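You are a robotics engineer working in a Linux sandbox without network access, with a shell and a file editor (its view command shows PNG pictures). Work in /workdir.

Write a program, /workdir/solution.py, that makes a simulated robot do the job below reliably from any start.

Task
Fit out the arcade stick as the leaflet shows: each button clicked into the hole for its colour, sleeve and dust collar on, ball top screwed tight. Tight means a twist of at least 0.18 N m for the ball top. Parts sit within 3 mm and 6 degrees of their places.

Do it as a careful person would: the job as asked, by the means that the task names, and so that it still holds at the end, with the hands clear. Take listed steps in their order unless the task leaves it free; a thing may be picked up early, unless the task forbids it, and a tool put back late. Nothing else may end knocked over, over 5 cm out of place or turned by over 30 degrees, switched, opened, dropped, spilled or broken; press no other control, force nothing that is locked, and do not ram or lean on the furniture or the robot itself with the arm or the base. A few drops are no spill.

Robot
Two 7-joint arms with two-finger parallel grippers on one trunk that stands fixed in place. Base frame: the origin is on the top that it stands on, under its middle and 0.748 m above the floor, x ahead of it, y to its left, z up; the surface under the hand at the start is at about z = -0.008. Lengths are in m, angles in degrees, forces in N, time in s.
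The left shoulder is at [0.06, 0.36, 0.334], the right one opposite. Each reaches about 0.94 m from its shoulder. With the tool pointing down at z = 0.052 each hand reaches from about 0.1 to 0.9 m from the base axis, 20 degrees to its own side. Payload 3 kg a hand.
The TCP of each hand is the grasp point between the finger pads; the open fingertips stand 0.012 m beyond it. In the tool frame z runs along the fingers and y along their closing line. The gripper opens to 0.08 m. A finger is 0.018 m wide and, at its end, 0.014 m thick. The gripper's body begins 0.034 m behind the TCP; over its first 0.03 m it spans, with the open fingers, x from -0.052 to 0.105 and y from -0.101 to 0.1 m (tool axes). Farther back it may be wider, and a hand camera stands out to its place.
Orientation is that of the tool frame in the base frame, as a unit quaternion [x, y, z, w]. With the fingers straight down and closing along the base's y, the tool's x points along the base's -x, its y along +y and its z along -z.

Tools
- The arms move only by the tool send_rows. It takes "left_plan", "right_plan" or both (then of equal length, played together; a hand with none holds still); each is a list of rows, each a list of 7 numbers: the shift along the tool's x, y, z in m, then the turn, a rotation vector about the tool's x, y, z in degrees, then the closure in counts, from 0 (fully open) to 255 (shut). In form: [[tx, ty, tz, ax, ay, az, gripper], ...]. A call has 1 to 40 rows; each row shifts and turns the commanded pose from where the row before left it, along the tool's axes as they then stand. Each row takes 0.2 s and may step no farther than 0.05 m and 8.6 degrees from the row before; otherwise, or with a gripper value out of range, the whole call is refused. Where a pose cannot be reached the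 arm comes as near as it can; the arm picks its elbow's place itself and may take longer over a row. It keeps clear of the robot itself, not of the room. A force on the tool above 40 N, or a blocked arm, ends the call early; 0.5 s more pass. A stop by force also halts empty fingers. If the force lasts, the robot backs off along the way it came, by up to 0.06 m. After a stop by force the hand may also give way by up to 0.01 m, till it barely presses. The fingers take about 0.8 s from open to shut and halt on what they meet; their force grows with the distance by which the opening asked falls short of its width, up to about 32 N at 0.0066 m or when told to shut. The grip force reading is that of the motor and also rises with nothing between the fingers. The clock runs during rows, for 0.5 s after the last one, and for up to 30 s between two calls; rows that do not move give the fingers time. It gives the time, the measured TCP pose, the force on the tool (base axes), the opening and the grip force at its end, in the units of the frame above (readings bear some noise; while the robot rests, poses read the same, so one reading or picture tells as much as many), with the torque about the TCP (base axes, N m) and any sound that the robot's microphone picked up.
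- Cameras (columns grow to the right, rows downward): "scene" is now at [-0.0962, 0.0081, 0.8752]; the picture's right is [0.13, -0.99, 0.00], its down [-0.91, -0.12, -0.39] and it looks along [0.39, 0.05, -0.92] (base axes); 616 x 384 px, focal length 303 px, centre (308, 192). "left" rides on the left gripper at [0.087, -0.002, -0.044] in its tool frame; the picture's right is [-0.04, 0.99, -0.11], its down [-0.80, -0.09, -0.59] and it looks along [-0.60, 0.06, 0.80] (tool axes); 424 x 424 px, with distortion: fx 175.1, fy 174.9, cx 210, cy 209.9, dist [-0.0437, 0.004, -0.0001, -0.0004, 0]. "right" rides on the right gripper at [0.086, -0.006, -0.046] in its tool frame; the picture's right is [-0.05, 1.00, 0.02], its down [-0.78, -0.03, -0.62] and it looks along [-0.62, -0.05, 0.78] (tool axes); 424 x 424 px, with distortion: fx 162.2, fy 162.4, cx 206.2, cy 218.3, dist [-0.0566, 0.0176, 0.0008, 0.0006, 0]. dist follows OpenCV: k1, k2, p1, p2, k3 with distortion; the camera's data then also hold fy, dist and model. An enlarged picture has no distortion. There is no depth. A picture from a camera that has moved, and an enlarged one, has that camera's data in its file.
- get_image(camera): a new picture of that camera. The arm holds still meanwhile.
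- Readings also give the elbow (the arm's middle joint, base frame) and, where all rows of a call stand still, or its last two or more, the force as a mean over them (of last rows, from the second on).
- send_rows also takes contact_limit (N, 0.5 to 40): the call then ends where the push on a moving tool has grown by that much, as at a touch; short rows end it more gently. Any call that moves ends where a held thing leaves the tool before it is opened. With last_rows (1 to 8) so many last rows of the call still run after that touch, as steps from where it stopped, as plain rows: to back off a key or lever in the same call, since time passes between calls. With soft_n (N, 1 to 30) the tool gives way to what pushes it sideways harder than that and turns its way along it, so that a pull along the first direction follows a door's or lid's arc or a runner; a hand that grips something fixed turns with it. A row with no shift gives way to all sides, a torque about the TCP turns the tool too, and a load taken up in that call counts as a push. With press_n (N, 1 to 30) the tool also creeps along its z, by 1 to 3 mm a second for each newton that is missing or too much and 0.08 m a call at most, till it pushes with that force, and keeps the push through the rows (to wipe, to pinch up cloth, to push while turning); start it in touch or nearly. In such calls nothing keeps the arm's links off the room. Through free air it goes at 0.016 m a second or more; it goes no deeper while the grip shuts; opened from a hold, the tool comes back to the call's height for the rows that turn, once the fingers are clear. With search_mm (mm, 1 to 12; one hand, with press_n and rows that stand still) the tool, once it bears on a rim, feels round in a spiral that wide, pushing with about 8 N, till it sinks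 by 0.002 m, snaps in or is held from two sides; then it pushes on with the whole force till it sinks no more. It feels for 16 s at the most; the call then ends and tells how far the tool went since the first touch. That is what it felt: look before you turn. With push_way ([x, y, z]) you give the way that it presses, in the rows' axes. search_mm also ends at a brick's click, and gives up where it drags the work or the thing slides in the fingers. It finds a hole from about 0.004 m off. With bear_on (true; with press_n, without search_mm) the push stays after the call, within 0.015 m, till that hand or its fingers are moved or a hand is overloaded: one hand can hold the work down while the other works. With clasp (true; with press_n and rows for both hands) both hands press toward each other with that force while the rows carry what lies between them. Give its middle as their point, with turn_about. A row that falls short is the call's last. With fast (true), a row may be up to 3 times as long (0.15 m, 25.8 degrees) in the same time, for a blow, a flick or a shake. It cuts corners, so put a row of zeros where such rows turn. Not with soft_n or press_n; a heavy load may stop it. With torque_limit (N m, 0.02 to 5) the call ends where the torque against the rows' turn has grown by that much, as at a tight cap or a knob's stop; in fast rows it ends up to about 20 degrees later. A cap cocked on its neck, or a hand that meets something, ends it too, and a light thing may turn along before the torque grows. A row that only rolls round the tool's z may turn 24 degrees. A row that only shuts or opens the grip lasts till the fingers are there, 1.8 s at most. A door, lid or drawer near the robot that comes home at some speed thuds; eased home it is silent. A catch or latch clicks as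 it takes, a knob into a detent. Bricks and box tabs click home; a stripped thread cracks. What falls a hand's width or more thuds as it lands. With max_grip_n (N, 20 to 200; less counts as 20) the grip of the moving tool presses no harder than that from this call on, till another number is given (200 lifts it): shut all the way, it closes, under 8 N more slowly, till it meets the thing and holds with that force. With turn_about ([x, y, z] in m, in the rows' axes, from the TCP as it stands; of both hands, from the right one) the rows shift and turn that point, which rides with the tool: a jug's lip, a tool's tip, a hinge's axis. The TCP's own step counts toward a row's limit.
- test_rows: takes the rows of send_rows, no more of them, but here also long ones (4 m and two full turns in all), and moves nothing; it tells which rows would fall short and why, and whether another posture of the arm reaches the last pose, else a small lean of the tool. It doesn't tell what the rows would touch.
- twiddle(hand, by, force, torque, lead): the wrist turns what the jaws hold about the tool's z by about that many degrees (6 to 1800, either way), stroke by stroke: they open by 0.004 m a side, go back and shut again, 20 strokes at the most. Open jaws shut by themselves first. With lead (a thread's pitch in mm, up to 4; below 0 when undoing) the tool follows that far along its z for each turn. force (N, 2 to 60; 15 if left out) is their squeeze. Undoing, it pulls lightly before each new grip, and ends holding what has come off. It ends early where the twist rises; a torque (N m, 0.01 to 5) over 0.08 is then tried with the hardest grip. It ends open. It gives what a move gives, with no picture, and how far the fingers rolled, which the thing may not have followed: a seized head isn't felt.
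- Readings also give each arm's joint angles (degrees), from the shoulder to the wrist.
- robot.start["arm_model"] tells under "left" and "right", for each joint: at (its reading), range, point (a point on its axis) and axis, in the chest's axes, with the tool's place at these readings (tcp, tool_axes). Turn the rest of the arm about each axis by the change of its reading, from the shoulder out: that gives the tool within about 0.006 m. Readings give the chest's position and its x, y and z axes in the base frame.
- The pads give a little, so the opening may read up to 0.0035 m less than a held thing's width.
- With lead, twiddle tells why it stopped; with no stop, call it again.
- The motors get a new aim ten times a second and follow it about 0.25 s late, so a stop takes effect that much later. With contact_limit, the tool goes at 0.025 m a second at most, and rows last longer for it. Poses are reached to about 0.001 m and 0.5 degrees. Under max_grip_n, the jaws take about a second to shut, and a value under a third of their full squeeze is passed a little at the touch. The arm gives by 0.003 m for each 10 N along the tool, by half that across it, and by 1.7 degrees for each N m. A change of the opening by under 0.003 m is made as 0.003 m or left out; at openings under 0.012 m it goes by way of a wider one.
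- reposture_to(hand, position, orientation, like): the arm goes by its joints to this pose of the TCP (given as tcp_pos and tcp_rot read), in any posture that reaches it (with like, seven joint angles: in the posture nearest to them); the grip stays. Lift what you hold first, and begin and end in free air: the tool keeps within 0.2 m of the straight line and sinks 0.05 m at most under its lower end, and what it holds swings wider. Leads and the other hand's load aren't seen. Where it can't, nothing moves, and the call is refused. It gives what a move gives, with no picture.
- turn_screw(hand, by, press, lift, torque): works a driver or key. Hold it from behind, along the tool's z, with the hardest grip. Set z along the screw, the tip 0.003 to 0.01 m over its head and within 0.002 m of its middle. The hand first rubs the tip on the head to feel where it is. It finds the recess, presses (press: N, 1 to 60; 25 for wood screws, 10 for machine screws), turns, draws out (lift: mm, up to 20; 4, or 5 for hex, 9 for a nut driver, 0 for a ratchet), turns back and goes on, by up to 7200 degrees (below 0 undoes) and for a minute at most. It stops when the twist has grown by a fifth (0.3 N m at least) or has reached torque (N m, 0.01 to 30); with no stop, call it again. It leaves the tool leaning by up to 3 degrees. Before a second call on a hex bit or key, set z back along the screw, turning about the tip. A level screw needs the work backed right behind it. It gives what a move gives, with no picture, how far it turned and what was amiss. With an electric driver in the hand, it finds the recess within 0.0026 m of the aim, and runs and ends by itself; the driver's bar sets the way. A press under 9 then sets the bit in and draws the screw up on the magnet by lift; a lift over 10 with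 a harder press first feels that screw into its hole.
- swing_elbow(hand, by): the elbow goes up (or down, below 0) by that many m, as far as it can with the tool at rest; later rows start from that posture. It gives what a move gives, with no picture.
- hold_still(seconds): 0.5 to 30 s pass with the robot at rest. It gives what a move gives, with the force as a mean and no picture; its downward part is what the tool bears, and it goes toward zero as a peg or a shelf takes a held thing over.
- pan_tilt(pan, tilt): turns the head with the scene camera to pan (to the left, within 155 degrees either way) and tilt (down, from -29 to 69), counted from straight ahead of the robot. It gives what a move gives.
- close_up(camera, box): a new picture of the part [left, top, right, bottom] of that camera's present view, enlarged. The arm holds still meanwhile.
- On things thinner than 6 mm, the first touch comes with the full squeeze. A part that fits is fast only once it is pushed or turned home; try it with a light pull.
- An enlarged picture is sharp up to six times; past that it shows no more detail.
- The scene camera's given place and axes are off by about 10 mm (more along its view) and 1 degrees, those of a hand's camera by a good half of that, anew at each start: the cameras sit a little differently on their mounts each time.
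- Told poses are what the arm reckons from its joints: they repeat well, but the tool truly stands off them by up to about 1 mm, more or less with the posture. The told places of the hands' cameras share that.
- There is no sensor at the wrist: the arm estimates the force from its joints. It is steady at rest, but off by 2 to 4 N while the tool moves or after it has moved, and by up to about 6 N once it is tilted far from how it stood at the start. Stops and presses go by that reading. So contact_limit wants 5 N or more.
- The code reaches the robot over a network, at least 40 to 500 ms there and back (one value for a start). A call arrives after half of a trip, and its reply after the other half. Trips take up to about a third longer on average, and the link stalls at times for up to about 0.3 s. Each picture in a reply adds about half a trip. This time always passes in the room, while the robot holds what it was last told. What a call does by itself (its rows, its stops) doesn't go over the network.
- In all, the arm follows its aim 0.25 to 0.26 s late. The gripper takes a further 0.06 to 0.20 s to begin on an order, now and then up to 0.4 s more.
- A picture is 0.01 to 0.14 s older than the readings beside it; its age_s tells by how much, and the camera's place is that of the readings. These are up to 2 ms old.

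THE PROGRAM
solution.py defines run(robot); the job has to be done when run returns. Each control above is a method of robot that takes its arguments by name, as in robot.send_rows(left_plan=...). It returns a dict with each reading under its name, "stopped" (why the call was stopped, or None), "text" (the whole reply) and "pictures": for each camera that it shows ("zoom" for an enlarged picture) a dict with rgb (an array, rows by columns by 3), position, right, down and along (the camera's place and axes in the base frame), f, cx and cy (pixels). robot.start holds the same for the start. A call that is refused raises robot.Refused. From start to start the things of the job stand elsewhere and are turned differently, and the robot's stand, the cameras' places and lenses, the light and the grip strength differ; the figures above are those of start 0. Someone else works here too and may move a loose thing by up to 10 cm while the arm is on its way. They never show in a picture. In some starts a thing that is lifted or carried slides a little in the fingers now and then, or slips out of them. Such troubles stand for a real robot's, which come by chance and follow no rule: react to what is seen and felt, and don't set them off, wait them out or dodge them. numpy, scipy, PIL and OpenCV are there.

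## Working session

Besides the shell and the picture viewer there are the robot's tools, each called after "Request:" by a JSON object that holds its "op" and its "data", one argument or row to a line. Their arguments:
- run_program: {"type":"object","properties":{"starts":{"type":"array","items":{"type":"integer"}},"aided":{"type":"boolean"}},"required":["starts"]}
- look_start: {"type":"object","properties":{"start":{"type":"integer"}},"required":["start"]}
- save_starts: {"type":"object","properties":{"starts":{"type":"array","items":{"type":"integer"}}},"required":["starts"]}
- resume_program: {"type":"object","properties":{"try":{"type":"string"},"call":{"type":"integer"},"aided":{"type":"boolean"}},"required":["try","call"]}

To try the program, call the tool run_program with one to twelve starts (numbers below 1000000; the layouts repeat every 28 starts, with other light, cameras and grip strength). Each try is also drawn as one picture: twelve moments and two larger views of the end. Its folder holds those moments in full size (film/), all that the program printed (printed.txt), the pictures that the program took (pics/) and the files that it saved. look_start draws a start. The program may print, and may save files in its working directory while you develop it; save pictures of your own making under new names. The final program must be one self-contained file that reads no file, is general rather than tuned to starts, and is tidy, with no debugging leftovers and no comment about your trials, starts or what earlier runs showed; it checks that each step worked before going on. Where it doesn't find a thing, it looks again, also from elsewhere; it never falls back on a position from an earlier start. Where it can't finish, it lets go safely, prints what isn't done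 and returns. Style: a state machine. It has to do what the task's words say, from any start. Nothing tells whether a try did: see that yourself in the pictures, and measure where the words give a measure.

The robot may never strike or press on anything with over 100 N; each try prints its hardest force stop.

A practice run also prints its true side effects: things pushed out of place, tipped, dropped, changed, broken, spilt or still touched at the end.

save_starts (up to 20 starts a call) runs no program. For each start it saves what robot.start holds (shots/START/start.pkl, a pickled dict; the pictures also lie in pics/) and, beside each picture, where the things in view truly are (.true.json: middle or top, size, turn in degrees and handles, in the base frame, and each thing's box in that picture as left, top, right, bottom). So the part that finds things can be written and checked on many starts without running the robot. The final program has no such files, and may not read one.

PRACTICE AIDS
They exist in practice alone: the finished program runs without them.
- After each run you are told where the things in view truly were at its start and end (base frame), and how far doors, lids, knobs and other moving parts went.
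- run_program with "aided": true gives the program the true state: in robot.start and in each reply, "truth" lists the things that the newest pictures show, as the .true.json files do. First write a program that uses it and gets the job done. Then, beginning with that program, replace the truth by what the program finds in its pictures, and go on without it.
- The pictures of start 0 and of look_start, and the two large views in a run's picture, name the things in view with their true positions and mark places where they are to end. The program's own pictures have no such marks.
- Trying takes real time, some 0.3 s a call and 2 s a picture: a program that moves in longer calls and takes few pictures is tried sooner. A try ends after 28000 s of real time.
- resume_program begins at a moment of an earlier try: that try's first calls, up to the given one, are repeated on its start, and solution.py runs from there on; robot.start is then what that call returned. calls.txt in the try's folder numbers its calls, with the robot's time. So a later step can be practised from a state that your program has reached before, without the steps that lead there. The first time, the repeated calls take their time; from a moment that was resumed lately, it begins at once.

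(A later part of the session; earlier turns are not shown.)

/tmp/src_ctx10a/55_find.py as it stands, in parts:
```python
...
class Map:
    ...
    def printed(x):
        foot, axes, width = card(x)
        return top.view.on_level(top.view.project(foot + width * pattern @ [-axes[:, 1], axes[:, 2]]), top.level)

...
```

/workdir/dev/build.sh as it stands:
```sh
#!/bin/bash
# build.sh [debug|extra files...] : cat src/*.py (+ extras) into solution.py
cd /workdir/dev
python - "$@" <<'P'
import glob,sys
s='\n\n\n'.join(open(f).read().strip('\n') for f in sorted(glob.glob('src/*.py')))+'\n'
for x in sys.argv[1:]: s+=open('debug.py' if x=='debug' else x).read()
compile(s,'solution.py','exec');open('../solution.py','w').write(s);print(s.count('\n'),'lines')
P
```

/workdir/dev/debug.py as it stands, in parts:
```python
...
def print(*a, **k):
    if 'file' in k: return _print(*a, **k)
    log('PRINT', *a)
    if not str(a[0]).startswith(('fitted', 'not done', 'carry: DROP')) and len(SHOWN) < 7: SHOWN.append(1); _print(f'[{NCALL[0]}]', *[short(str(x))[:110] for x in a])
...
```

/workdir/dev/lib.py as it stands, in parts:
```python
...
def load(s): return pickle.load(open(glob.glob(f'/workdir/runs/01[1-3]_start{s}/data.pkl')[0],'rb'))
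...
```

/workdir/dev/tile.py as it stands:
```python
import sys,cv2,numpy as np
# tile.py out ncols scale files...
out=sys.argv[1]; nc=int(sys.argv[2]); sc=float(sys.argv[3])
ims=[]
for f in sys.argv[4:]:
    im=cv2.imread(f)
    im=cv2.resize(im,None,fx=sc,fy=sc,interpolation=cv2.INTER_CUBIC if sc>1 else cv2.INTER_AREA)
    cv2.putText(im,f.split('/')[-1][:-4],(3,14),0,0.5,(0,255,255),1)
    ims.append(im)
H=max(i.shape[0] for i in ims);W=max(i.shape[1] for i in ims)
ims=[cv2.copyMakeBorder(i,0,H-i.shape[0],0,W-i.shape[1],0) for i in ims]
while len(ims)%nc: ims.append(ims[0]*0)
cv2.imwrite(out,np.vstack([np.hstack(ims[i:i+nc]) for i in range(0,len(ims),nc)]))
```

```bash
cd /workdir/dev; cat > cmpleaf.py <<'E'
import sys,glob,cv2,numpy as np,json
# for each run: raw crop of the FROM ABOVE panel (found by its purple dot) beside the last film frame's case
outs=[]
for d in sorted(glob.glob(f'/workdir/runs/{sys.argv[1]}_start*')):
    tiles=sorted(glob.glob(d+'/pics/*_zoom.png'))[:9]
    js=[json.load(open(t[:-4]+'.json')) for t in tiles]
    cx=max(j['cx'] for j in js); cy=max(j['cy'] for j in js)
    big=np.zeros((384*3+20,616*3+20,3),np.uint8)
    for t,j in zip(tiles,js):
        im=cv2.imread(t); x=int(round(cx-j['cx'])); y=int(round(cy-j['cy'])); big[y:y+im.shape[0],x:x+im.shape[1]]=im
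    a=big[130:400,880:1300]
    a=(255*(a/255.)**.65).astype(np.uint8)
    end=cv2.imread(sorted(glob.glob(d+'/film/*.png'))[-1])
    b=cv2.resize(end[130:265,230:390],None,fx=2,fy=2,interpolation=cv2.INTER_CUBIC)
    o=np.hstack([a,b]); cv2.putText(o,d.split('start')[1],(3,16),0,0.6,(0,255,255),2); outs.append(o)
    print(d.split('start')[1],[l.split()[1] for l in open(d+'/printed.txt') if l.startswith('fitted') and 'button' in l])
while len(outs)%6: outs.append(outs[0]*0)
for k in range(0,len(outs),6):
    cv2.imwrite(f'/tmp/leaf{k//6}.png',np.vstack([np.hstack(outs[i:i+2]) for i in range(k,k+6,2)]))
E
python cmpleaf.py 060
```

```text
174447 ['blue', 'green', 'yellow', 'red', 'yellow', 'red', 'blue', 'green']
225932 ['green', 'red', 'yellow', 'blue', 'yellow', 'blue', 'green', 'red']
288032 ['green', 'red', 'yellow', 'blue', 'yellow', 'blue', 'green', 'red']
401017 ['blue', 'green', 'yellow', 'red', 'yellow', 'red', 'blue', 'green']
485368 ['red', 'yellow', 'green', 'blue', 'green', 'blue', 'red', 'yellow']
50998 ['red', 'green', 'blue', 'yellow', 'blue', 'yellow', 'red', 'green']
553986 ['blue', 'green', 'yellow', 'red', 'yellow', 'red', 'blue', 'green']
635788 ['blue', 'green', 'yellow', 'red', 'yellow', 'red', 'blue', 'green']
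77774 ['yellow', 'green', 'blue', 'red', 'blue', 'red', 'yellow', 'green']
815280 ['yellow', 'green', 'blue', 'red', 'blue', 'red', 'yellow', 'green']
93332 ['blue', 'yellow', 'red', 'green', 'red', 'green', 'blue', 'yellow']
978805 ['red', 'green', 'blue', 'yellow', 'blue', 'yellow', 'red', 'green']
```

View /tmp/leaf0.png

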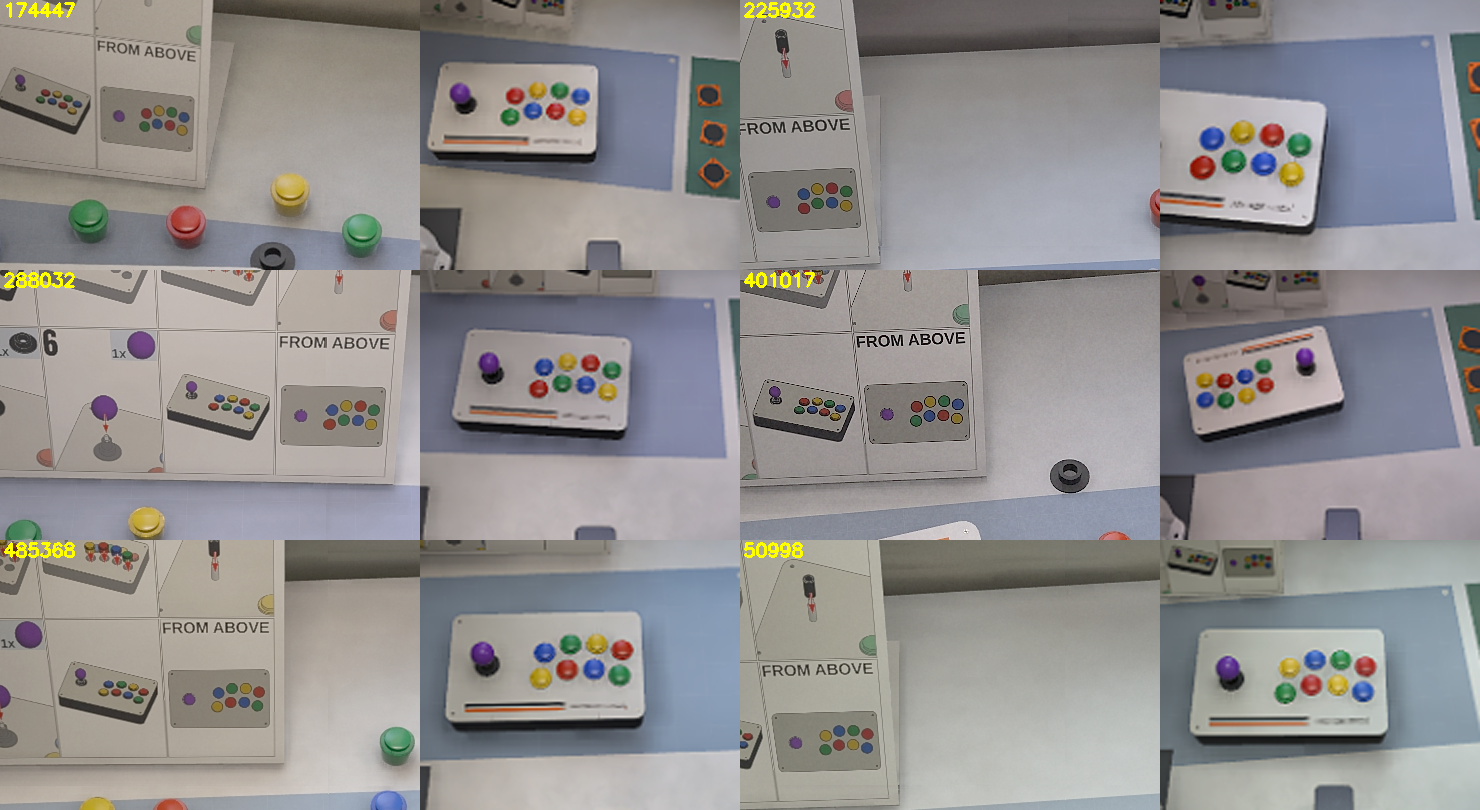

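View /tmp/leaf1.png

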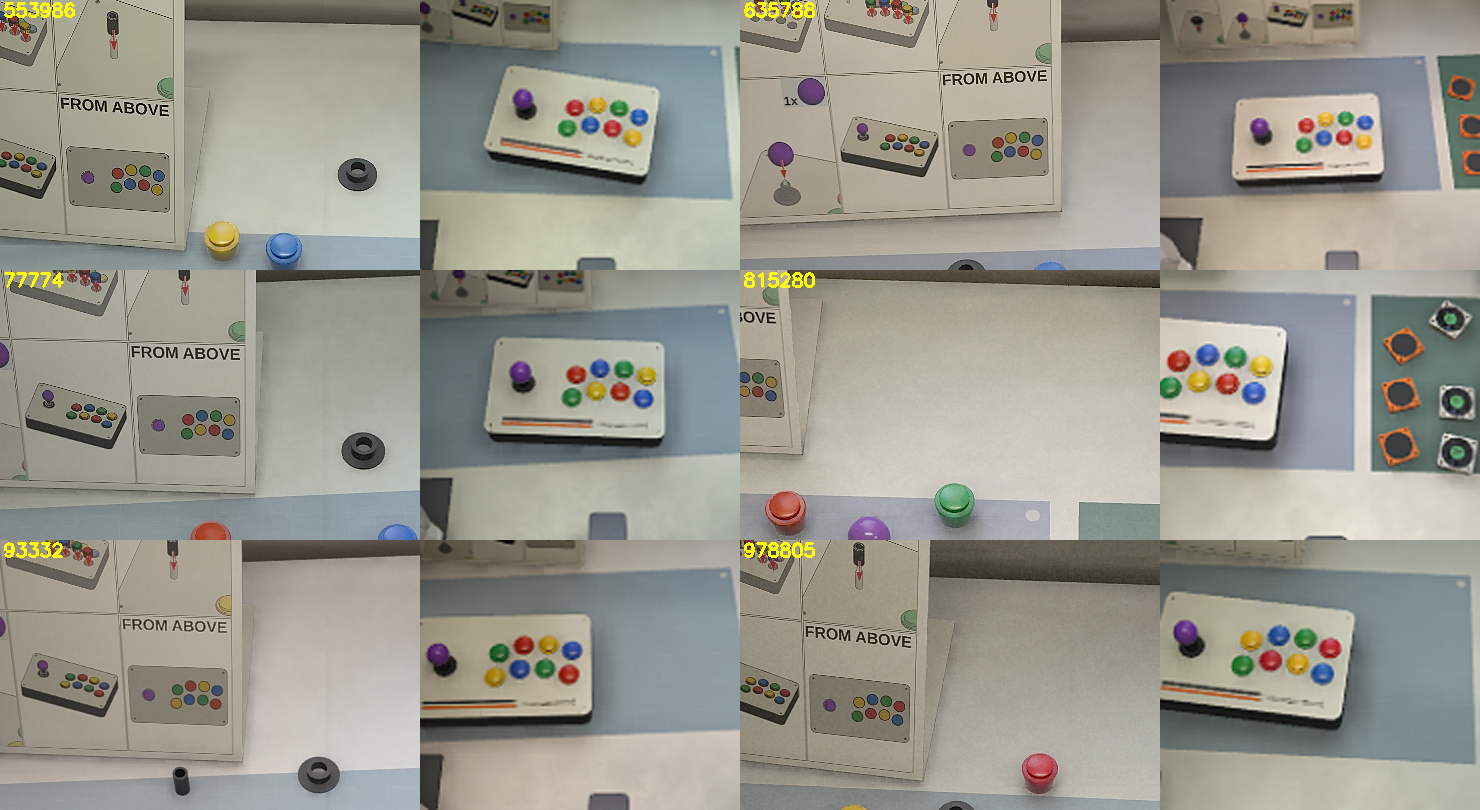

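```bash
cd /workdir; cat runs/060_start50998/printed.txt; echo; cat runs/060_start553986/printed.txt; python dev/tile.py /tmp/t.png 2 1 runs/060_start815280/pics/011_zoom.png $(ls runs/060_start815280/film/*.png | tail -1); sed -n "$(grep -n 'def insert' solution.py | cut -d: -f1),+230p" solution.py
```

```text
fitted: red button
fitted: green button
fitted: blue button
fitted: yellow button
fitted: blue button
fitted: yellow button
fitted: red button
fitted: green button
fitted: sleeve
check_seat: the collar isn't seen in its seat
fitted: collar
fitted: ball top

fitted: blue button
fitted: green button
fitted: yellow button
fitted: red button
fitted: yellow button
fitted: red button
fitted: blue button
fitted: green button
fitted: sleeve
fitted: collar
insert: stopped in row 5 (left hand): the force on the tool passed its limit at 40 N (the readings are from after the stop); the commanded pose is now the measured one
insert: stopped in row 5 (left hand): the force on the tool passed its limit at 46 N (the readings are from after the stop); the commanded pose is now the measured one
fitted: ball top
    def insert(self):
        """Lines the part up with its seat by sight and lowers it by touch."""
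        arm, room, rotation = self.arm, self.room, self.stance.rotation
        planned = self.seat.position
        self.avoided.append(self.stance)
        self.look_at_case(planned)
        if norm(self.seat.position - planned) > 0.006:
            return self.carry
        seat, entry = self.seat, entry_height(self.seat, room)
        for gap in (0.005, 0.002):
            if not self.check_grip() or arm.carried().tilt > 2.5:
                raise Setback(f"the {seat.kind} has slid in the fingers")
            aim = np.array([*seat.position[:2], entry + gap]) - rotation @ arm.held.foot
            arm.move(aim, rotation, step=0.005, contact_limit=10)
        low = release_point(arm.held, seat, rotation, room)
        low[:2] = aim[:2]
        if seat.shape is BALL:
            arm.feel(low - 0.003 * UP)
            return self.catch_thread
        self.rig.heard_snap = False
        ease = self.ease_in if seat.shape is BUTTON else self.ease_on
        if not self.lower(low, 0.0012) and not ease(low[2]):
            raise Setback(f"the {seat.kind} didn't find its seat")
        self.avoided.pop()
        self.let_go()
        return self.check_seat

    def check_seat(self):
        """Sees whether the part has come to rest in its seat."""
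        if not self.is_seated(self.arm.look(self.seat.position, 0.035)):
            raise Setback(f"the {self.seat.kind} isn't seen in its seat")
        return self.press if self.seat.shape is BUTTON else self.tick_off

    def press(self):
        """Pushes the button home, little by little, till it clicks.

        The fingers hold its plunger by friction alone, so that they give way when it strikes the plate.
        """
        arm, seat, self.fasten = self.arm, self.seat, self.press
        plunger = seat.foot + UP * (seat.scale * PLUNGER_MIDDLE + UNCLICKED)
        arm.set_opening(seat.scale * PLUNGER_WIDTH + 0.008)
        self.go_over(lambda rotation: plunger - lowest_tip(rotation))
        arm.move(self.stance.low + 0.007 * UP, self.stance.rotation, step=0.005, contact_limit=10)
        if not self.lower(self.stance.low, 0.0015):
            raise Setback("the hand met something on its way down to the button")
        unloaded, push = arm.reading("contact_force")[2], 0
        arm.set_opening(0)
        while not self.rig.heard_snap and push < PRESS_FORCE and arm.aim[0][2] > self.stance.low[2] - 0.016:
            stopped = arm.play(arm.line(arm.aim[0] - 0.0015 * UP, None, 0.0006))
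            push = PRESS_FORCE if stopped else arm.reading("contact_force")[2] - unloaded
        arm.ease_off()
        home = self.rig.heard_snap or arm.tug()
        arm.set_opening(self.stance.opening)
        arm.rise(self.stance.high[2])
        if not home:
            self.fasten = None
            raise Setback("the button didn't click")
        return self.tick_off

    def catch_thread(self):
        """Turns the ball top, still held, till a light pull shows that it is on the thread."""
        arm = self.arm
        planner = Planner(arm, self.room, arm.opening)
        for missed in range(3):
            if missed:
                arm.feel_round()
            pivot = arm.position + arm.rotation @ (arm.held.position * (1, 0, 1))
            arm.play(arm.arc(pivot, planner.free_turn(arm.joints, pivot, -30), 8, 0.0005))
            self.turned = planner.free_turn(arm.joints, pivot, 90)
            arm.play(arm.arc(pivot, self.turned, 6, 0.0005), torque_limit=TIGHTENING_TORQUE)
            if arm.tug():
                self.avoided.pop()
                self.fasten = self.screw
                self.let_go()
                return self.screw
        print("catch_thread: the thread hasn't caught")
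        arm.rise(self.stance.high[2])
        return self.set_down

    def screw(self):
        """Sets the open fingers round the ball top, in a posture that leaves room to turn."""
        thread_left = self.seat.scale * max(0.0, THREAD_LENGTH - THREAD_LEAD * self.turned / 360)
        planned = self.seat.position
        options = [stance for arm in self.arms for stance in turning_stances(arm, self.room, self.seat.moved(UP * thread_left))]
        if not options:
            raise Setback("no hand can get at the ball top")
        stance = min(options, key=lambda stance: stance.cost + 2 * (stance.arm is not self.arm) + self.dislike(stance))
        self.use(stance.arm)
        self.avoided.append(stance)
        self.travel(stance.joints)
        self.arm.set_opening(stance.opening)
        self.look_at_case(planned)
        shift = self.seat.position - planned
        if norm(shift) > 0.01:
            raise Setback("the case has been moved")
        self.stance = stance._replace(low=stance.low + shift, high=stance.high + shift)
        self.arm.move(self.stance.high)
        if not self.lower(self.stance.low, 0.004):
            raise Setback("the hand met something on its way down to the ball top")
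        self.avoided.pop()
        self.first_stroke = None
        return self.stroke

    def stroke(self):
        """Turns the open hand back, grips, and turns the ball top on till the stroke ends or it resists."""
        arm, pivot = self.arm, self.seat.position
        if self.turned > 2 * 360 * THREAD_LENGTH / THREAD_LEAD:
            raise Setback("the ball top doesn't get tight")
        planner = Planner(arm, self.room, self.stance.opening)
        arm.play(arm.arc(pivot, planner.free_turn(arm.joints, pivot, -STROKE / (1 if self.first_stroke else 2)), 8.5))
        arm.set_opening(0)
        if arm.opening < 0.6 * BALL.width:
            self.fasten = None
            raise Setback("the ball top isn't on the shaft")
        stroke, before = max(0, planner.free_turn(arm.joints, pivot, STROKE + LAST_TWIST) - LAST_TWIST), arm.rotation
        resisted = arm.play(arm.arc(pivot, stroke, 8.5, THREAD_LEAD * stroke / 360), torque_limit=TIGHTENING_TORQUE + 0.05)
        self.turned += max(angle_between(before, arm.rotation), 20)
        if resisted:
            return self.tighten
        arm.set_opening(self.stance.opening)
        self.first_stroke = self.first_stroke or (stroke, arm.reading("elbow"))
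        if stroke > max(20, 0.6 * self.first_stroke[0]) and norm(arm.reading("elbow") - self.first_stroke[1]) < 0.06:
            return self.stroke
        if self.first_stroke[0] <= 20:
            self.avoided.append(self.stance)
        arm.rise(self.stance.high[2])
        return self.screw

    def tighten(self):
        """Twists the ball top slowly, and reads that twist from what goes when the fingers open."""
        arm = self.arm
        arm.play(arm.arc(self.seat.position, LAST_TWIST, 1))
        twist = arm.reading("moment")[2]
        arm.set_opening(self.stance.opening)
        if twist - arm.reading("moment")[2] < TIGHTENING_TORQUE:
            return self.stroke
        arm.rise(self.stance.high[2])
        return self.check_seat

    def tick_off(self):
        kind, hole = self.steps.pop(0)
        if hole is None:
            self.room.on_shaft.append(kind)
        else:
            self.room.case.fitted[hole] = KINDS[kind][1]
        self.room.wanted[kind] -= 1
        self.tries = self.vain_searches = 0
        self.avoided, self.last_seen, self.fasten = [], None, None
        print(f"fitted: {kind}")
        return self.choose

    def set_down(self):
        """Stands the part on a free spot, as upright as the hand can, to take it anew.

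        To right an overturned collar the hand has to lie so flat that it lets go a little above the top.
        """
        arm, room, held = self.arm, self.room, self.arm.held
        planner = Planner(arm, room, approach_opening(held))
        wished = upright_pitch(held) if abs(held.axis[1]) < 0.3 else self.stance.pitch
        pitches = sorted({float(np.clip(wished, -limit, limit)) for limit in range(0, 85, 3)}, key=abs)[::-1]
        lift = 0.032 * (held.shape is COLLAR and wished > 90)
        awaited = [part for part in room.parts if part.kind == self.steps[0].kind != held.kind]
        spots = [spot for spot in free_spots(room) if all(norm(spot - part.position) > 0.22 for part in awaited)]
        for pitch, spot in itertools.product(pitches, spots[:30:3] + spots[30::12]):
            def aim(rotation):
                turned = held.moved(0, rotation)
                return spot + UP * (turned.depth() + lift) - turned.position

            places = stances(planner, [pitch], aim, room.case.position[2] + CARRY_HEIGHT, range(0, 360, 30))
            standing = Part(held.kind, held.scale, spot + UP * held.height / 2)
            if places and plan_fetch(self.arms, room, standing, self.seat_of(held))[1] and self.bring(places):
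                break
        else:
            raise Setback(f"there is no place to set the {held.kind} down")
        if not arm.feel(self.stance.low + 0.012 * UP, 0.004):
            arm.feel(self.stance.low - 0.004 * UP * (not lift))
        self.let_go()
        self.note_parts(arm.look(spot, 0.08), spot, 0.09)
        if self.carries > MOST_CARRIES:
            self.look_over()
        return self.inspect_ball if self.seat.shape is BALL else self.choose

    # ------------------------------------------------------------ trouble and the end

    def recover(self):
        """Gets the hand up and clear, and finds out what has become of the part."""
        arm, room = self.arm, self.room
        if room.doubt:
            self.arm = None
            return self.make_way
        if arm:
            arm.play([arm.aim] * 2)
            if arm.held and arm.opening < 0.6 * arm.held.shape.width:
                self.last_seen, arm.held = arm.position, None
            if not arm.held and arm.opening > arm.asked_opening + 0.003:
                arm.set_opening(arm.opening + 0.008)
            arm.rise(max(room.case.position[2] + CARRY_HEIGHT, self.stance.high[2] if self.stance else 0))
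            if arm.held:
                return self.carry
        self.look_over()
        if arm and self.fasten:
            self.use(arm)
            return self.fasten
        lost_near_seat = self.last_seen is not None and norm((self.last_seen - self.seat.position)[:2]) < 0.12
        return self.review_seat if lost_near_seat else self.search

    def review_seat(self):
        """Looks whether a part that was last known near its seat has come to rest in it."""
        for arm in self.nearest_arms(self.seat.position):
            view = self.view_from(arm, self.seat.position, 0.035, 100 * self.vain_searches - 45 * arm.chain.side, 0, 0.15, 40)
            if view:
                self.look_at_case(self.seat.position)
                if self.is_seated(view):
                    return {BUTTON: self.press, BALL: self.screw}.get(self.seat.shape, self.tick_off)
        return self.search

    def finish(self):
        """Puts down what is held, takes the hands away and tells what isn't done."""
        for act in (self.set_down, self.lay_down, self.withdraw, self.withdraw):
            try:
                if self.arm and (self.arm.held or act == self.withdraw):
                    act()
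            except Setback as setback:
                print(f"finish: {setback}")
        if self.steps is None:
            print("not done: nothing was fitted")
        for kind, hole in self.steps or []:
            print(f"not done: {kind}" + ("" if hole is None else f" in hole {hole + 1}"))

    def lay_down(self):
        """Lowers the held part onto whatever is under it."""
```

View /tmp/t.png

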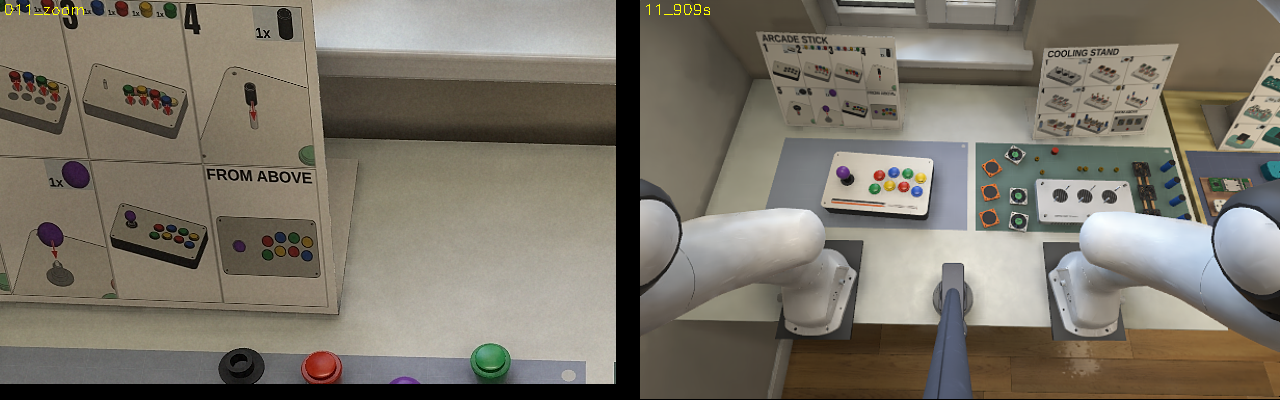

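```bash
cd /workdir; python dev/tile.py /tmp/t.png 7 0.45 $(ls runs/060_start50998/pics/*.png | tail -35); python dev/tile.py /tmp/t2.png 7 0.45 $(ls runs/060_start553986/pics/*.png | tail -21); sed -n "$(grep -n '    def feel(' solution.py | cut -d: -f1),+60p" solution.py;  sed -n "$(grep -n '    def lower(' solution.py | cut -d: -f1),+60p" solution.py
```

```text
    def feel(self, position, step=0.0012):
        """Creeps towards a point; returns whether a touch stopped it."""
        start, axes = self.aim
        stopped = self.play(self.line(position, None, step), contact_limit=6)
        if stopped and "as was asked" not in stopped:
            raise Setback(stopped)
        if stopped:
            way = unit(position - start)
            self.aim = start + way * dot(self.position - start, way), axes
        return bool(stopped)

    def feel_round(self):
        """Has the hand bear down lightly and feel round in a spiral till what it holds sinks."""
        self.play([self.aim] * 3, press_n=6, search_mm=3, push_way=(-UP @ self.rotation).tolist())

    def ease_off(self):
        """Takes away the hand's downward push."""
        self.play(self.line(np.array([*self.aim[0][:2], self.position[2]]), None, 0.002))

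    def tug(self):
        """Whether what the fingers hold stays put under a light pull."""
        self.ease_off()
        rest = self.aim[0]
        self.play(self.line(rest + 0.003 * UP, None, 0.0008))
        fast = self.position[2] < rest[2] + 0.0015
        self.play(self.line(rest, None, 0.001))
        return fast

    def set_opening(self, opening):
        self.asked_opening = min(opening, FULL_OPENING)
        self.play([self.aim] * 2)

    def reposture(self, joints):
        position, rotation, _ = self.chain.forward(joints)
        self.visited = self.visited[-11:] + [self.joints]
        stopped = self.rig.act("reposture_to", hand=self.name, position=position.tolist(), like=joints.tolist(),
                               orientation=Rotation.from_matrix(rotation).as_quat().tolist())["stopped"]
        arrived = not stopped and norm(position - self.position) < 0.002
        self.aim = (position, rotation) if arrived else (self.position, self.rotation)
        if stopped:
            raise Setback(stopped)

    def parking(self):
        """The posture in which the arm is high up and out of the scene camera's way, its elbow off the wall."""
        postures = self.chain.postures(np.array([0.45, 0.28 * self.chain.side, 0.55]), FINGERS_DOWN, 1.0)
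        elbows = self.chain.forward(postures)[2][:, self.chain.ball_link == 3][:, 1]
        return postures[np.argmin(norm(elbows - (0, 0.32 * self.chain.side, 0.7)) + np.abs(postures[:, 2]) / 5000)]


# ---------------------------------------------------------------- planning

Stance = namedtuple("Stance", "cost arm opening pitch rotation low high joints")
RETREATS = [(0, 0, 0.04), (0, 0, 0.12), (0, 0, 0.22), (0.08, 0, 0.04), (0.2, 0, 0.12)]
LEAST_GAP = 0.0015
LOADED_ROLL = 28
LEVERS = np.array([0.7, 0.7, 0.5, 0.5, 0.25, 0.25, 0.12])


def stance_cost(stance):
    return stance.cost

    def lower(self, point, step):
        """Lowers the hand by touch, past light brushes; returns whether it got to the point."""
        for _ in range(3):
            level = self.arm.position[2]
            if not self.arm.feel(point, step) or self.arm.position[2] < point[2] + 0.002:
                return True
            if self.arm.position[2] > level - 0.0007:
                break
        return False

    def ease_in(self, level):
        """Lowers a stuck button from where the rim has pushed it, then from round there; returns whether it went in."""
        arm = self.arm
        for start in arm.position + np.vstack([0 * UP, circle(0.001, 6)]):
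            arm.play(arm.line(start + 0.001 * UP, None, 0.001))
            if self.lower(np.array([*start[:2], level]), 0.0012):
                return True
        return False

    def ease_on(self, level):
        """Has the hand feel a stuck sleeve or collar onto the shaft and pushes it down; returns whether it is on."""
        arm, shoulder = self.arm, self.room.case.place(SHAFT + SHAFT_SHOULDER * UP)
        for _ in range(3):
            arm.feel_round()
            if arm.carried().foot[2] < shoulder[2] - 0.003:
                arm.play(arm.line(np.array([*arm.position[:2], level]), None, 0.0012), contact_limit=20)
                return True
        return False

    def dislike(self, stance):
        """Extra cost for stances like those that have failed in this step."""
        return 4 * sum(other.arm is stance.arm and norm(other.low - stance.low) < 0.02
                       and angle_between(other.rotation, stance.rotation) < 25 for other in self.avoided) ** 2

    def let_go(self):
        arm = self.arm
        self.last_seen = arm.position
        arm.set_opening(arm.opening + 0.008)
        arm.held = None
        arm.move(self.stance.high, self.stance.rotation, step=0.01)

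    # ------------------------------------------------------------ looking

    def look_over(self):
        """Parks the arms and finds the case and the loose parts anew from above."""
        room = self.room
        self.use(None)
        self.overview = self.rig.overview("scene", self.rig.scene_fix)
        self.follow_case(self.overview)
        hidden = [part for part in room.parts if not self.is_overseen(part.position + circle(part.radius + 0.01, 8)).all()]
        loose = [part for part in find_parts(self.overview, room) if norm(part.position - self.seat.position) > 0.004]
        room.parts = surest(loose + hidden, room.wanted)

    def is_overseen(self, points):
        """Whether the scene camera sees points past the case and the parked arms."""
        screens = [self.room.case_solid()] + [solid for arm in self.arms for solid in arm.solids(arm.parking())]
        return self.room.in_sight(self.overview.origin, points, screens)

    def chances(self, cells, kind):
        """How likely a missing part is at each cell: most near its last place, where the scene camera can't see."""
        room, (foot, axes, _) = self.room, self.room.card
```

View /tmp/t.png

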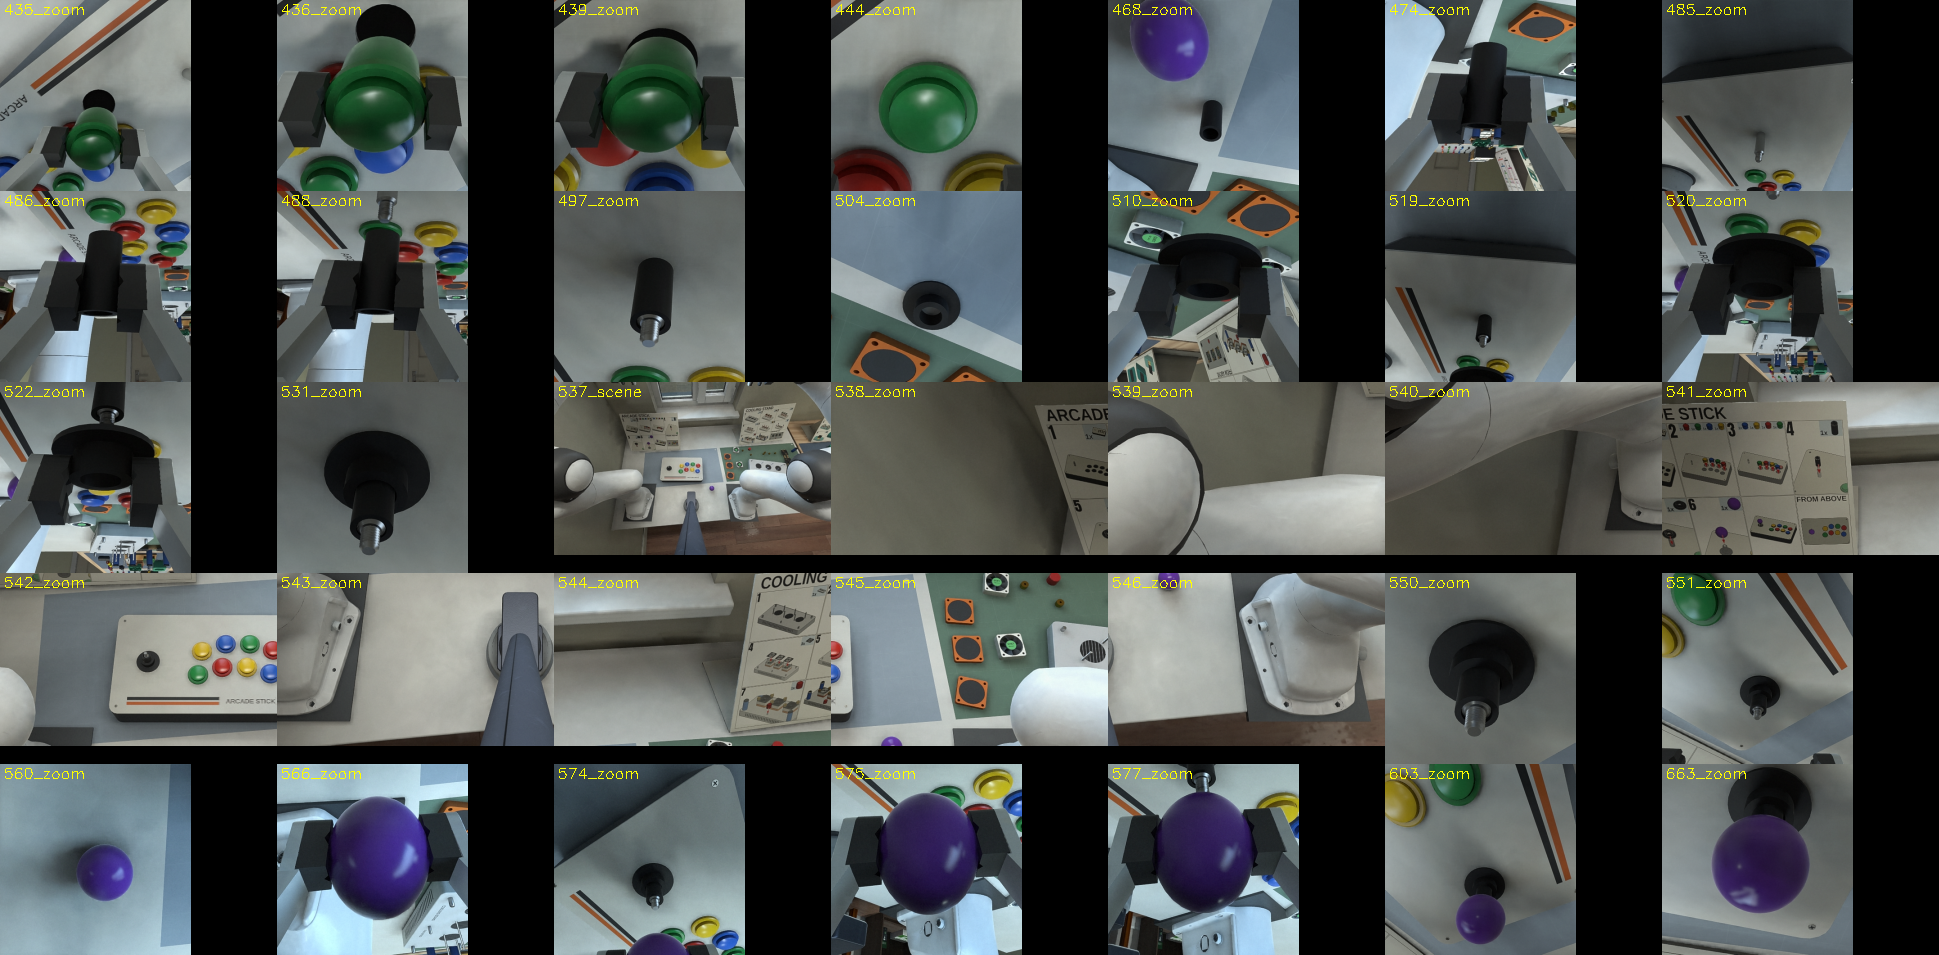

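View /tmp/t2.png

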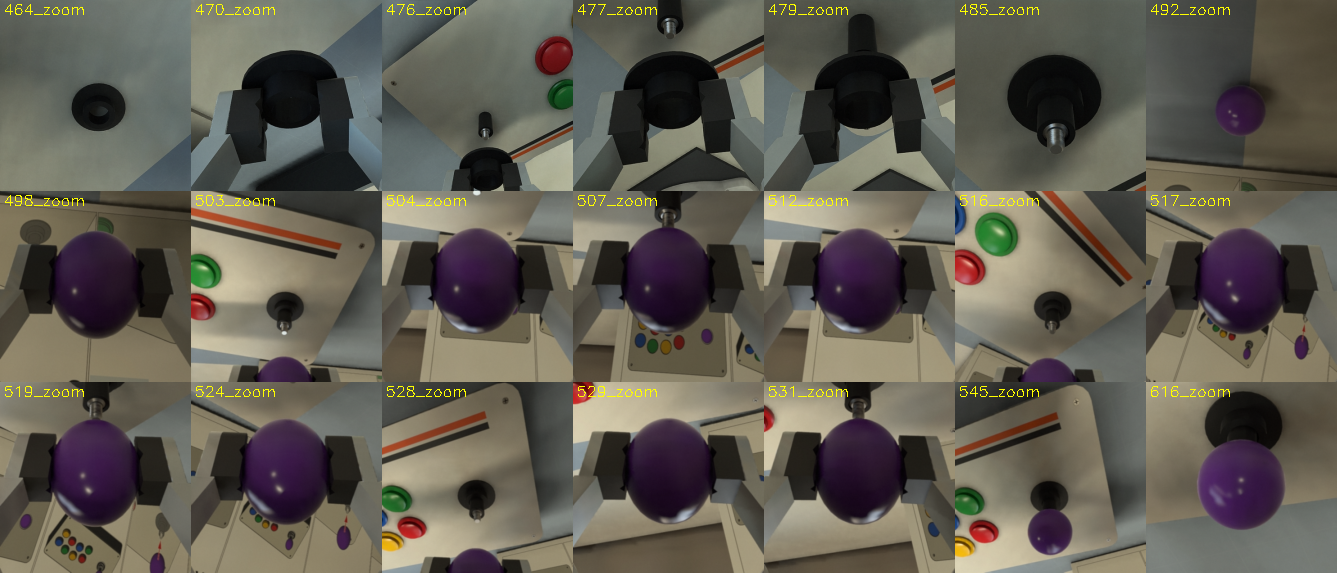

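```bash
cd /workdir; sed -n 500,540p runs/060_start553986/calls.txt; cat dev/resume.sh; cat dev/debug.py | head -80; sed -n "$(grep -n '    def play(' solution.py | cut -d: -f1),+45p" solution.py; grep -n -A16 'def release_point' solution.py;  grep -n -A8 'def entry_height' solution.py
```

```text
500 612.4 s send_rows
501 613.7 s send_rows
502 618.0 s send_rows
503 619.2 s send_rows
504 623.6 s send_rows
505 625.0 s send_rows
506 631.0 s send_rows
507 632.2 s send_rows
508 636.6 s send_rows
509 638.2 s send_rows
510 642.7 s send_rows
511 643.9 s send_rows
512 648.4 s send_rows
513 650.1 s send_rows
514 654.5 s send_rows
515 656.1 s send_rows
516 660.5 s send_rows
517 661.9 s send_rows
518 666.3 s send_rows
519 667.7 s send_rows
520 672.2 s send_rows
521 673.5 s send_rows
522 678.0 s send_rows
523 679.2 s send_rows
524 683.6 s send_rows
525 684.8 s send_rows
526 689.2 s send_rows
527 690.4 s send_rows
528 694.8 s send_rows
529 696.0 s send_rows
530 700.4 s send_rows
531 701.6 s send_rows
532 706.1 s send_rows
533 707.2 s send_rows
534 711.7 s send_rows
535 712.9 s send_rows
536 717.3 s send_rows
537 719.0 s send_rows
538 724.2 s send_rows
539 725.6 s send_rows
540 730.0 s send_rows
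#!/bin/bash
# resume.sh run call [extra]: builds a debug solution that goes on from a dumped state
cd /workdir/dev; f=$(ls ../runs/$1*/state_$2.pkl | head -1)
python3 -c "
import base64,zlib,sys
print('STATE=',base64.b64encode(zlib.compress(open('$f','rb').read())))" > /tmp/state.py
shift; shift; ./build.sh debug /tmp/state.py "$@"


# ======== DEV ONLY
import pickle, time, sys, os
np.set_printoptions(precision=1, suppress=True, linewidth=200)
LOG = open('log.txt', 'w'); REC = []; SHOWN = []; TRUTH = []; NCALL = [0]; LIMITS = [1500, 2400]; T0 = time.time()
def log(*a): print(f'[{NCALL[0]}]', *a, file=LOG, flush=True)
_print = print
def print(*a, **k):
    if 'file' in k: return _print(*a, **k)
    log('PRINT', *a)
    if not str(a[0]).startswith(('fitted', 'not done', 'carry: DROP')) and len(SHOWN) < 7: SHOWN.append(1); _print(f'[{NCALL[0]}]', *[short(str(x))[:110] for x in a])
NAMES = {'sleeve': 'shaft sleeve', 'collar': 'dust collar', 'ball top': 'ball top', **{c + ' button': c + ' arcade button' for c in COLOURS}}
def err(p):
    T = [t for t in TRUTH if t['name'] == NAMES[p.kind]]
    if not T: return ''
    t = min(T, key=lambda t: norm(p.position - t['centre']))
    return f"err {(p.position - t['centre']) * 1e3} truetilt {t['tilt']}"
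def desc(p): return f'{p.kind} {p.position * 1e3} tilt {p.tilt:.1f} s {p.score:.2f} {err(p)}'
def short(s):
    import re
    return re.sub(r'\(.*?\)|stopped in |the force on the tool |; the commanded.*', '', s or '')
class Proxy:
    def __init__(s, r): s.r = r; s.start = r.start; s.Refused = r.Refused
    def __getattr__(s, n):
        def f(**k):
            NCALL[0] += 1
            assert NCALL[0] < LIMITS[0] and time.time() - T0 < LIMITS[1], 'DEV LIMIT'
            try: r = getattr(s.r, n)(**k)
            except s.Refused as e:
                log('   . REFUSED', n, {a: np.round(b, 3).tolist() for a, b in k.items() if a in ('position', 'like')}, k.get('hand'), str(e)[:80]); raise
            if r.get('pictures') and 'truth' in r: TRUTH[:] = r['truth']
            ex = [l[:200] for l in r['text'].split('\n') if l and not l.startswith(('t:', 'left_', 'right_', 'chest', 'head', 'every row', 'left joints allow', 'right joints allow', 'stops so far', 'stopped in'))]
            if n in ('send_rows', 'reposture_to', 'twiddle'):
                h = k.get('hand') or ('left' if 'left_plan' in k else 'right')
                o = {a: b for a, b in k.items() if a in ('contact_limit', 'press_n', 'torque_limit', 'search_mm', 'soft_n')}
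                log('   .', n[:4], h[0], len(k.get(h + '_plan', [])), o or '', 't', r['t'], np.array(r[h + '_tcp_pos']) * 1e3, 'F', np.array(r[h + '_contact_force']), 'Mz', r[h + '_moment'][2], 'op', r[h + '_opening'], np.round(r[h + '_joint angles']).astype(int) if n != 'send_rows' else '', short(r['stopped']), ex or '')
            elif n == 'test_rows' and ex: log('   . test', ex)
            return r
        return f
def wrapf(owner, name, after):
    g = owner[name] if isinstance(owner, dict) else getattr(owner, name)
    @functools.wraps(g)
    def f(*a, **k):
        t = time.process_time(); r = g(*a, **k); after(r, time.process_time() - t, *a, **k); return r
    owner.__setitem__(name, f) if isinstance(owner, dict) else setattr(owner, name, f)
class Pk(pickle.Pickler):
    def persistent_id(s, o):
        if isinstance(o, type) and globals().get(o.__name__) is o and o.__name__ != 'Rotation': return o.__name__
        if isinstance(o, Shape): return next(n for n in ('BUTTON', 'SLEEVE', 'COLLAR', 'BALL') if o is globals()[n])
        if isinstance(o, Proxy): return 'PROXY'
        if isinstance(o, View): return 'NONE'
class Un(pickle.Unpickler):
    def persistent_load(s, n): return globals().get(n)
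def st(r, dt, j):
    if r and r.__name__ in ('choose', 'carry', 'screw'): Pk(open(f'state_{NCALL[0]}.pkl', 'wb')).dump((j, r.__name__, NCALL[0]))
    log('STATE ->', r and r.__name__, f'cpu {dt:.1f}')
    if r and r.__name__ in ('approach', 'insert'):
        s = j.stance; log('  stance', j.steps[0], s.arm.name, f'cost {s.cost:.1f} pitch {s.pitch:.0f} yaw {np.degrees(np.arctan2(-s.rotation[0, 1], s.rotation[1, 1])):.0f}', s.low * 1e3)
for n in 'make_way survey calibrate choose approach grasp search carry insert check_seat press catch_thread screw stroke review_seat tighten tick_off set_down recover inspect_ball'.split():
    if hasattr(Job, n): wrapf(Job, n, st)
def ff(r, dt, view, body, slack, reaches, hiders=(), frame=None):
    who = sys._getframe(2).f_code.co_name
    if who in ('attempts', '<listcomp>', 'find_case', 'best_of'): return
    if isinstance(r, Part): log('  fit', who, desc(r), 'moved', (r.position - body.position) @ (np.eye(3) if frame is None else frame) * 1e3)
    else: log('  fit', who, f'case s {r.score:.2f} moved', (r.position - body.position) * 1e3, f'{angle_between(r.axes, body.axes):.2f}')
    REC.append((NCALL[0], who, {k: v for k, v in view.picture.items() if k != 'rgb'}, view.origin, view.axes, {k: copy.copy(v) for k, v in vars(body).items() if k != 'shape'}, r.position, r.axes, hiders, frame, list(TRUTH)))
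wrapf(globals(), 'fit', ff)
def fp(r, dt, view, room, area=None, hiders=(), expected=None):
    for p in r:
        log('  found', desc(p))
        if expected and p.kind == expected.kind: REC.append((NCALL[0], 'hover', {k: v for k, v in view.picture.items() if k != 'rgb'}, view.origin, view.axes, {k: v for k, v in vars(p).items() if k != 'shape'}, p.position, p.axes, [*hiders, room.case.rim()], None, list(TRUTH)))
wrapf(globals(), 'find_parts', fp)
def fb(r, dt, v, b, h):
    log('  signs', [(round(float(s), 1), round(np.degrees(np.arccos(-w[2])))) for s, w in r], err(b))
    pickle.dump((v.picture, v.origin, v.axes, b.scale, b.position, b.axes, h, err(b)), open(f'ball_{NCALL[0]}.pkl', 'wb'))
wrapf(globals(), 'signs_of_bore', fb)
wrapf(Job, 'inspect_ball', lambda r, dt, j: log('PRINT inspected', [desc(p) for p in j.room.parts if p.shape is BALL]))
def ad(r, dt, S, c):
    T = [t for t in TRUTH if 'case' in t['name']]
    def play(self, poses, **options):
        """Goes through poses; returns why that was stopped, if it was."""
        stopped = self.rig.act("send_rows", **self.plan(poses), **options)["stopped"]
        self.aim = (self.position, self.rotation) if stopped or "press_n" in options else poses[-1]
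        return stopped

    def can_pass(self, poses):
        """Whether the robot would go through poses in straight lines."""
        return "fall short" not in self.rig.robot.test_rows(**self.plan(poses))["text"]

    def can_slide(self, position, rotation):
        return self.can_pass(self.line(position, rotation, 0.02))

    def can_reach(self, position, rotation):
        """Whether the robot has any posture for a pose."""
        if not self.fell_short(position, rotation):
            if "no clear posture" not in self.rig.robot.test_rows(**self.plan([(position, rotation)]))["text"]:
                return True
            self.out_of_reach.append((position, rotation))
        return False

    def fell_short(self, position, rotation):
        """Whether a pose much like this one has proved out of reach."""
        return any(norm(position - place) < 0.0025 and angle_between(rotation, axes) < 6 for place, axes in self.out_of_reach)

    def move(self, position, rotation=None, step=0.02, **options):
        """Goes straight to a pose."""
        for _ in range(3):
            stopped = self.play(self.line(position, rotation, step), **options)
            if stopped:
                raise Setback(stopped)
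            if norm(position - self.position) < 0.002:
                return
            self.aim = self.position, self.rotation
        raise Setback("the arm fell short of its aim")

    def rise(self, level):
        """Goes straight up to a level, also out of a touch."""
        for _ in range(3):
            goal = np.array([*self.aim[0][:2], max(level, self.position[2])])
            if not self.play(self.line(goal, None, 0.01)):
                return
        raise Setback("the hand can't be raised")

    def feel(self, position, step=0.0012):
        """Creeps towards a point; returns whether a touch stopped it."""
1371:def release_point(held, seat, rotation, room):
1372-    """Where the TCP is when a held part is as far into its seat as the fingers can take it."""
1373-    point = seat.position - rotation @ held.position
1374-    if held.shape is BALL:
1375-        return point + UP * held.scale * THREAD_LENGTH
1376-    floor = room.case.position[2] + (0.0058 if held.shape is BUTTON else 0.003)
1377-    return np.array([*point[:2], max(point[2] + 0.001, floor - lowest_tip(rotation)[2])])
1378-
1379-
1380-def entry_height(seat, room):
1381-    """The height at which a part's foot first meets its seat."""
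1382-    return room.case.position[2] + (0 if seat.shape is BUTTON else seat.scale * SHAFT_HEIGHT)
1383-
1384-
1385-def approach_opening(part):
1386-    width = part.scale * part.shape.width if part.tilt < 135 else 2 * part.radius
1387-    return width + 0.014
1380:def entry_height(seat, room):
1381-    """The height at which a part's foot first meets its seat."""
1382-    return room.case.position[2] + (0 if seat.shape is BUTTON else seat.scale * SHAFT_HEIGHT)
1383-
1384-
1385-def approach_opening(part):
1386-    width = part.scale * part.shape.width if part.tilt < 135 else 2 * part.radius
1387-    return width + 0.014
1388-
```

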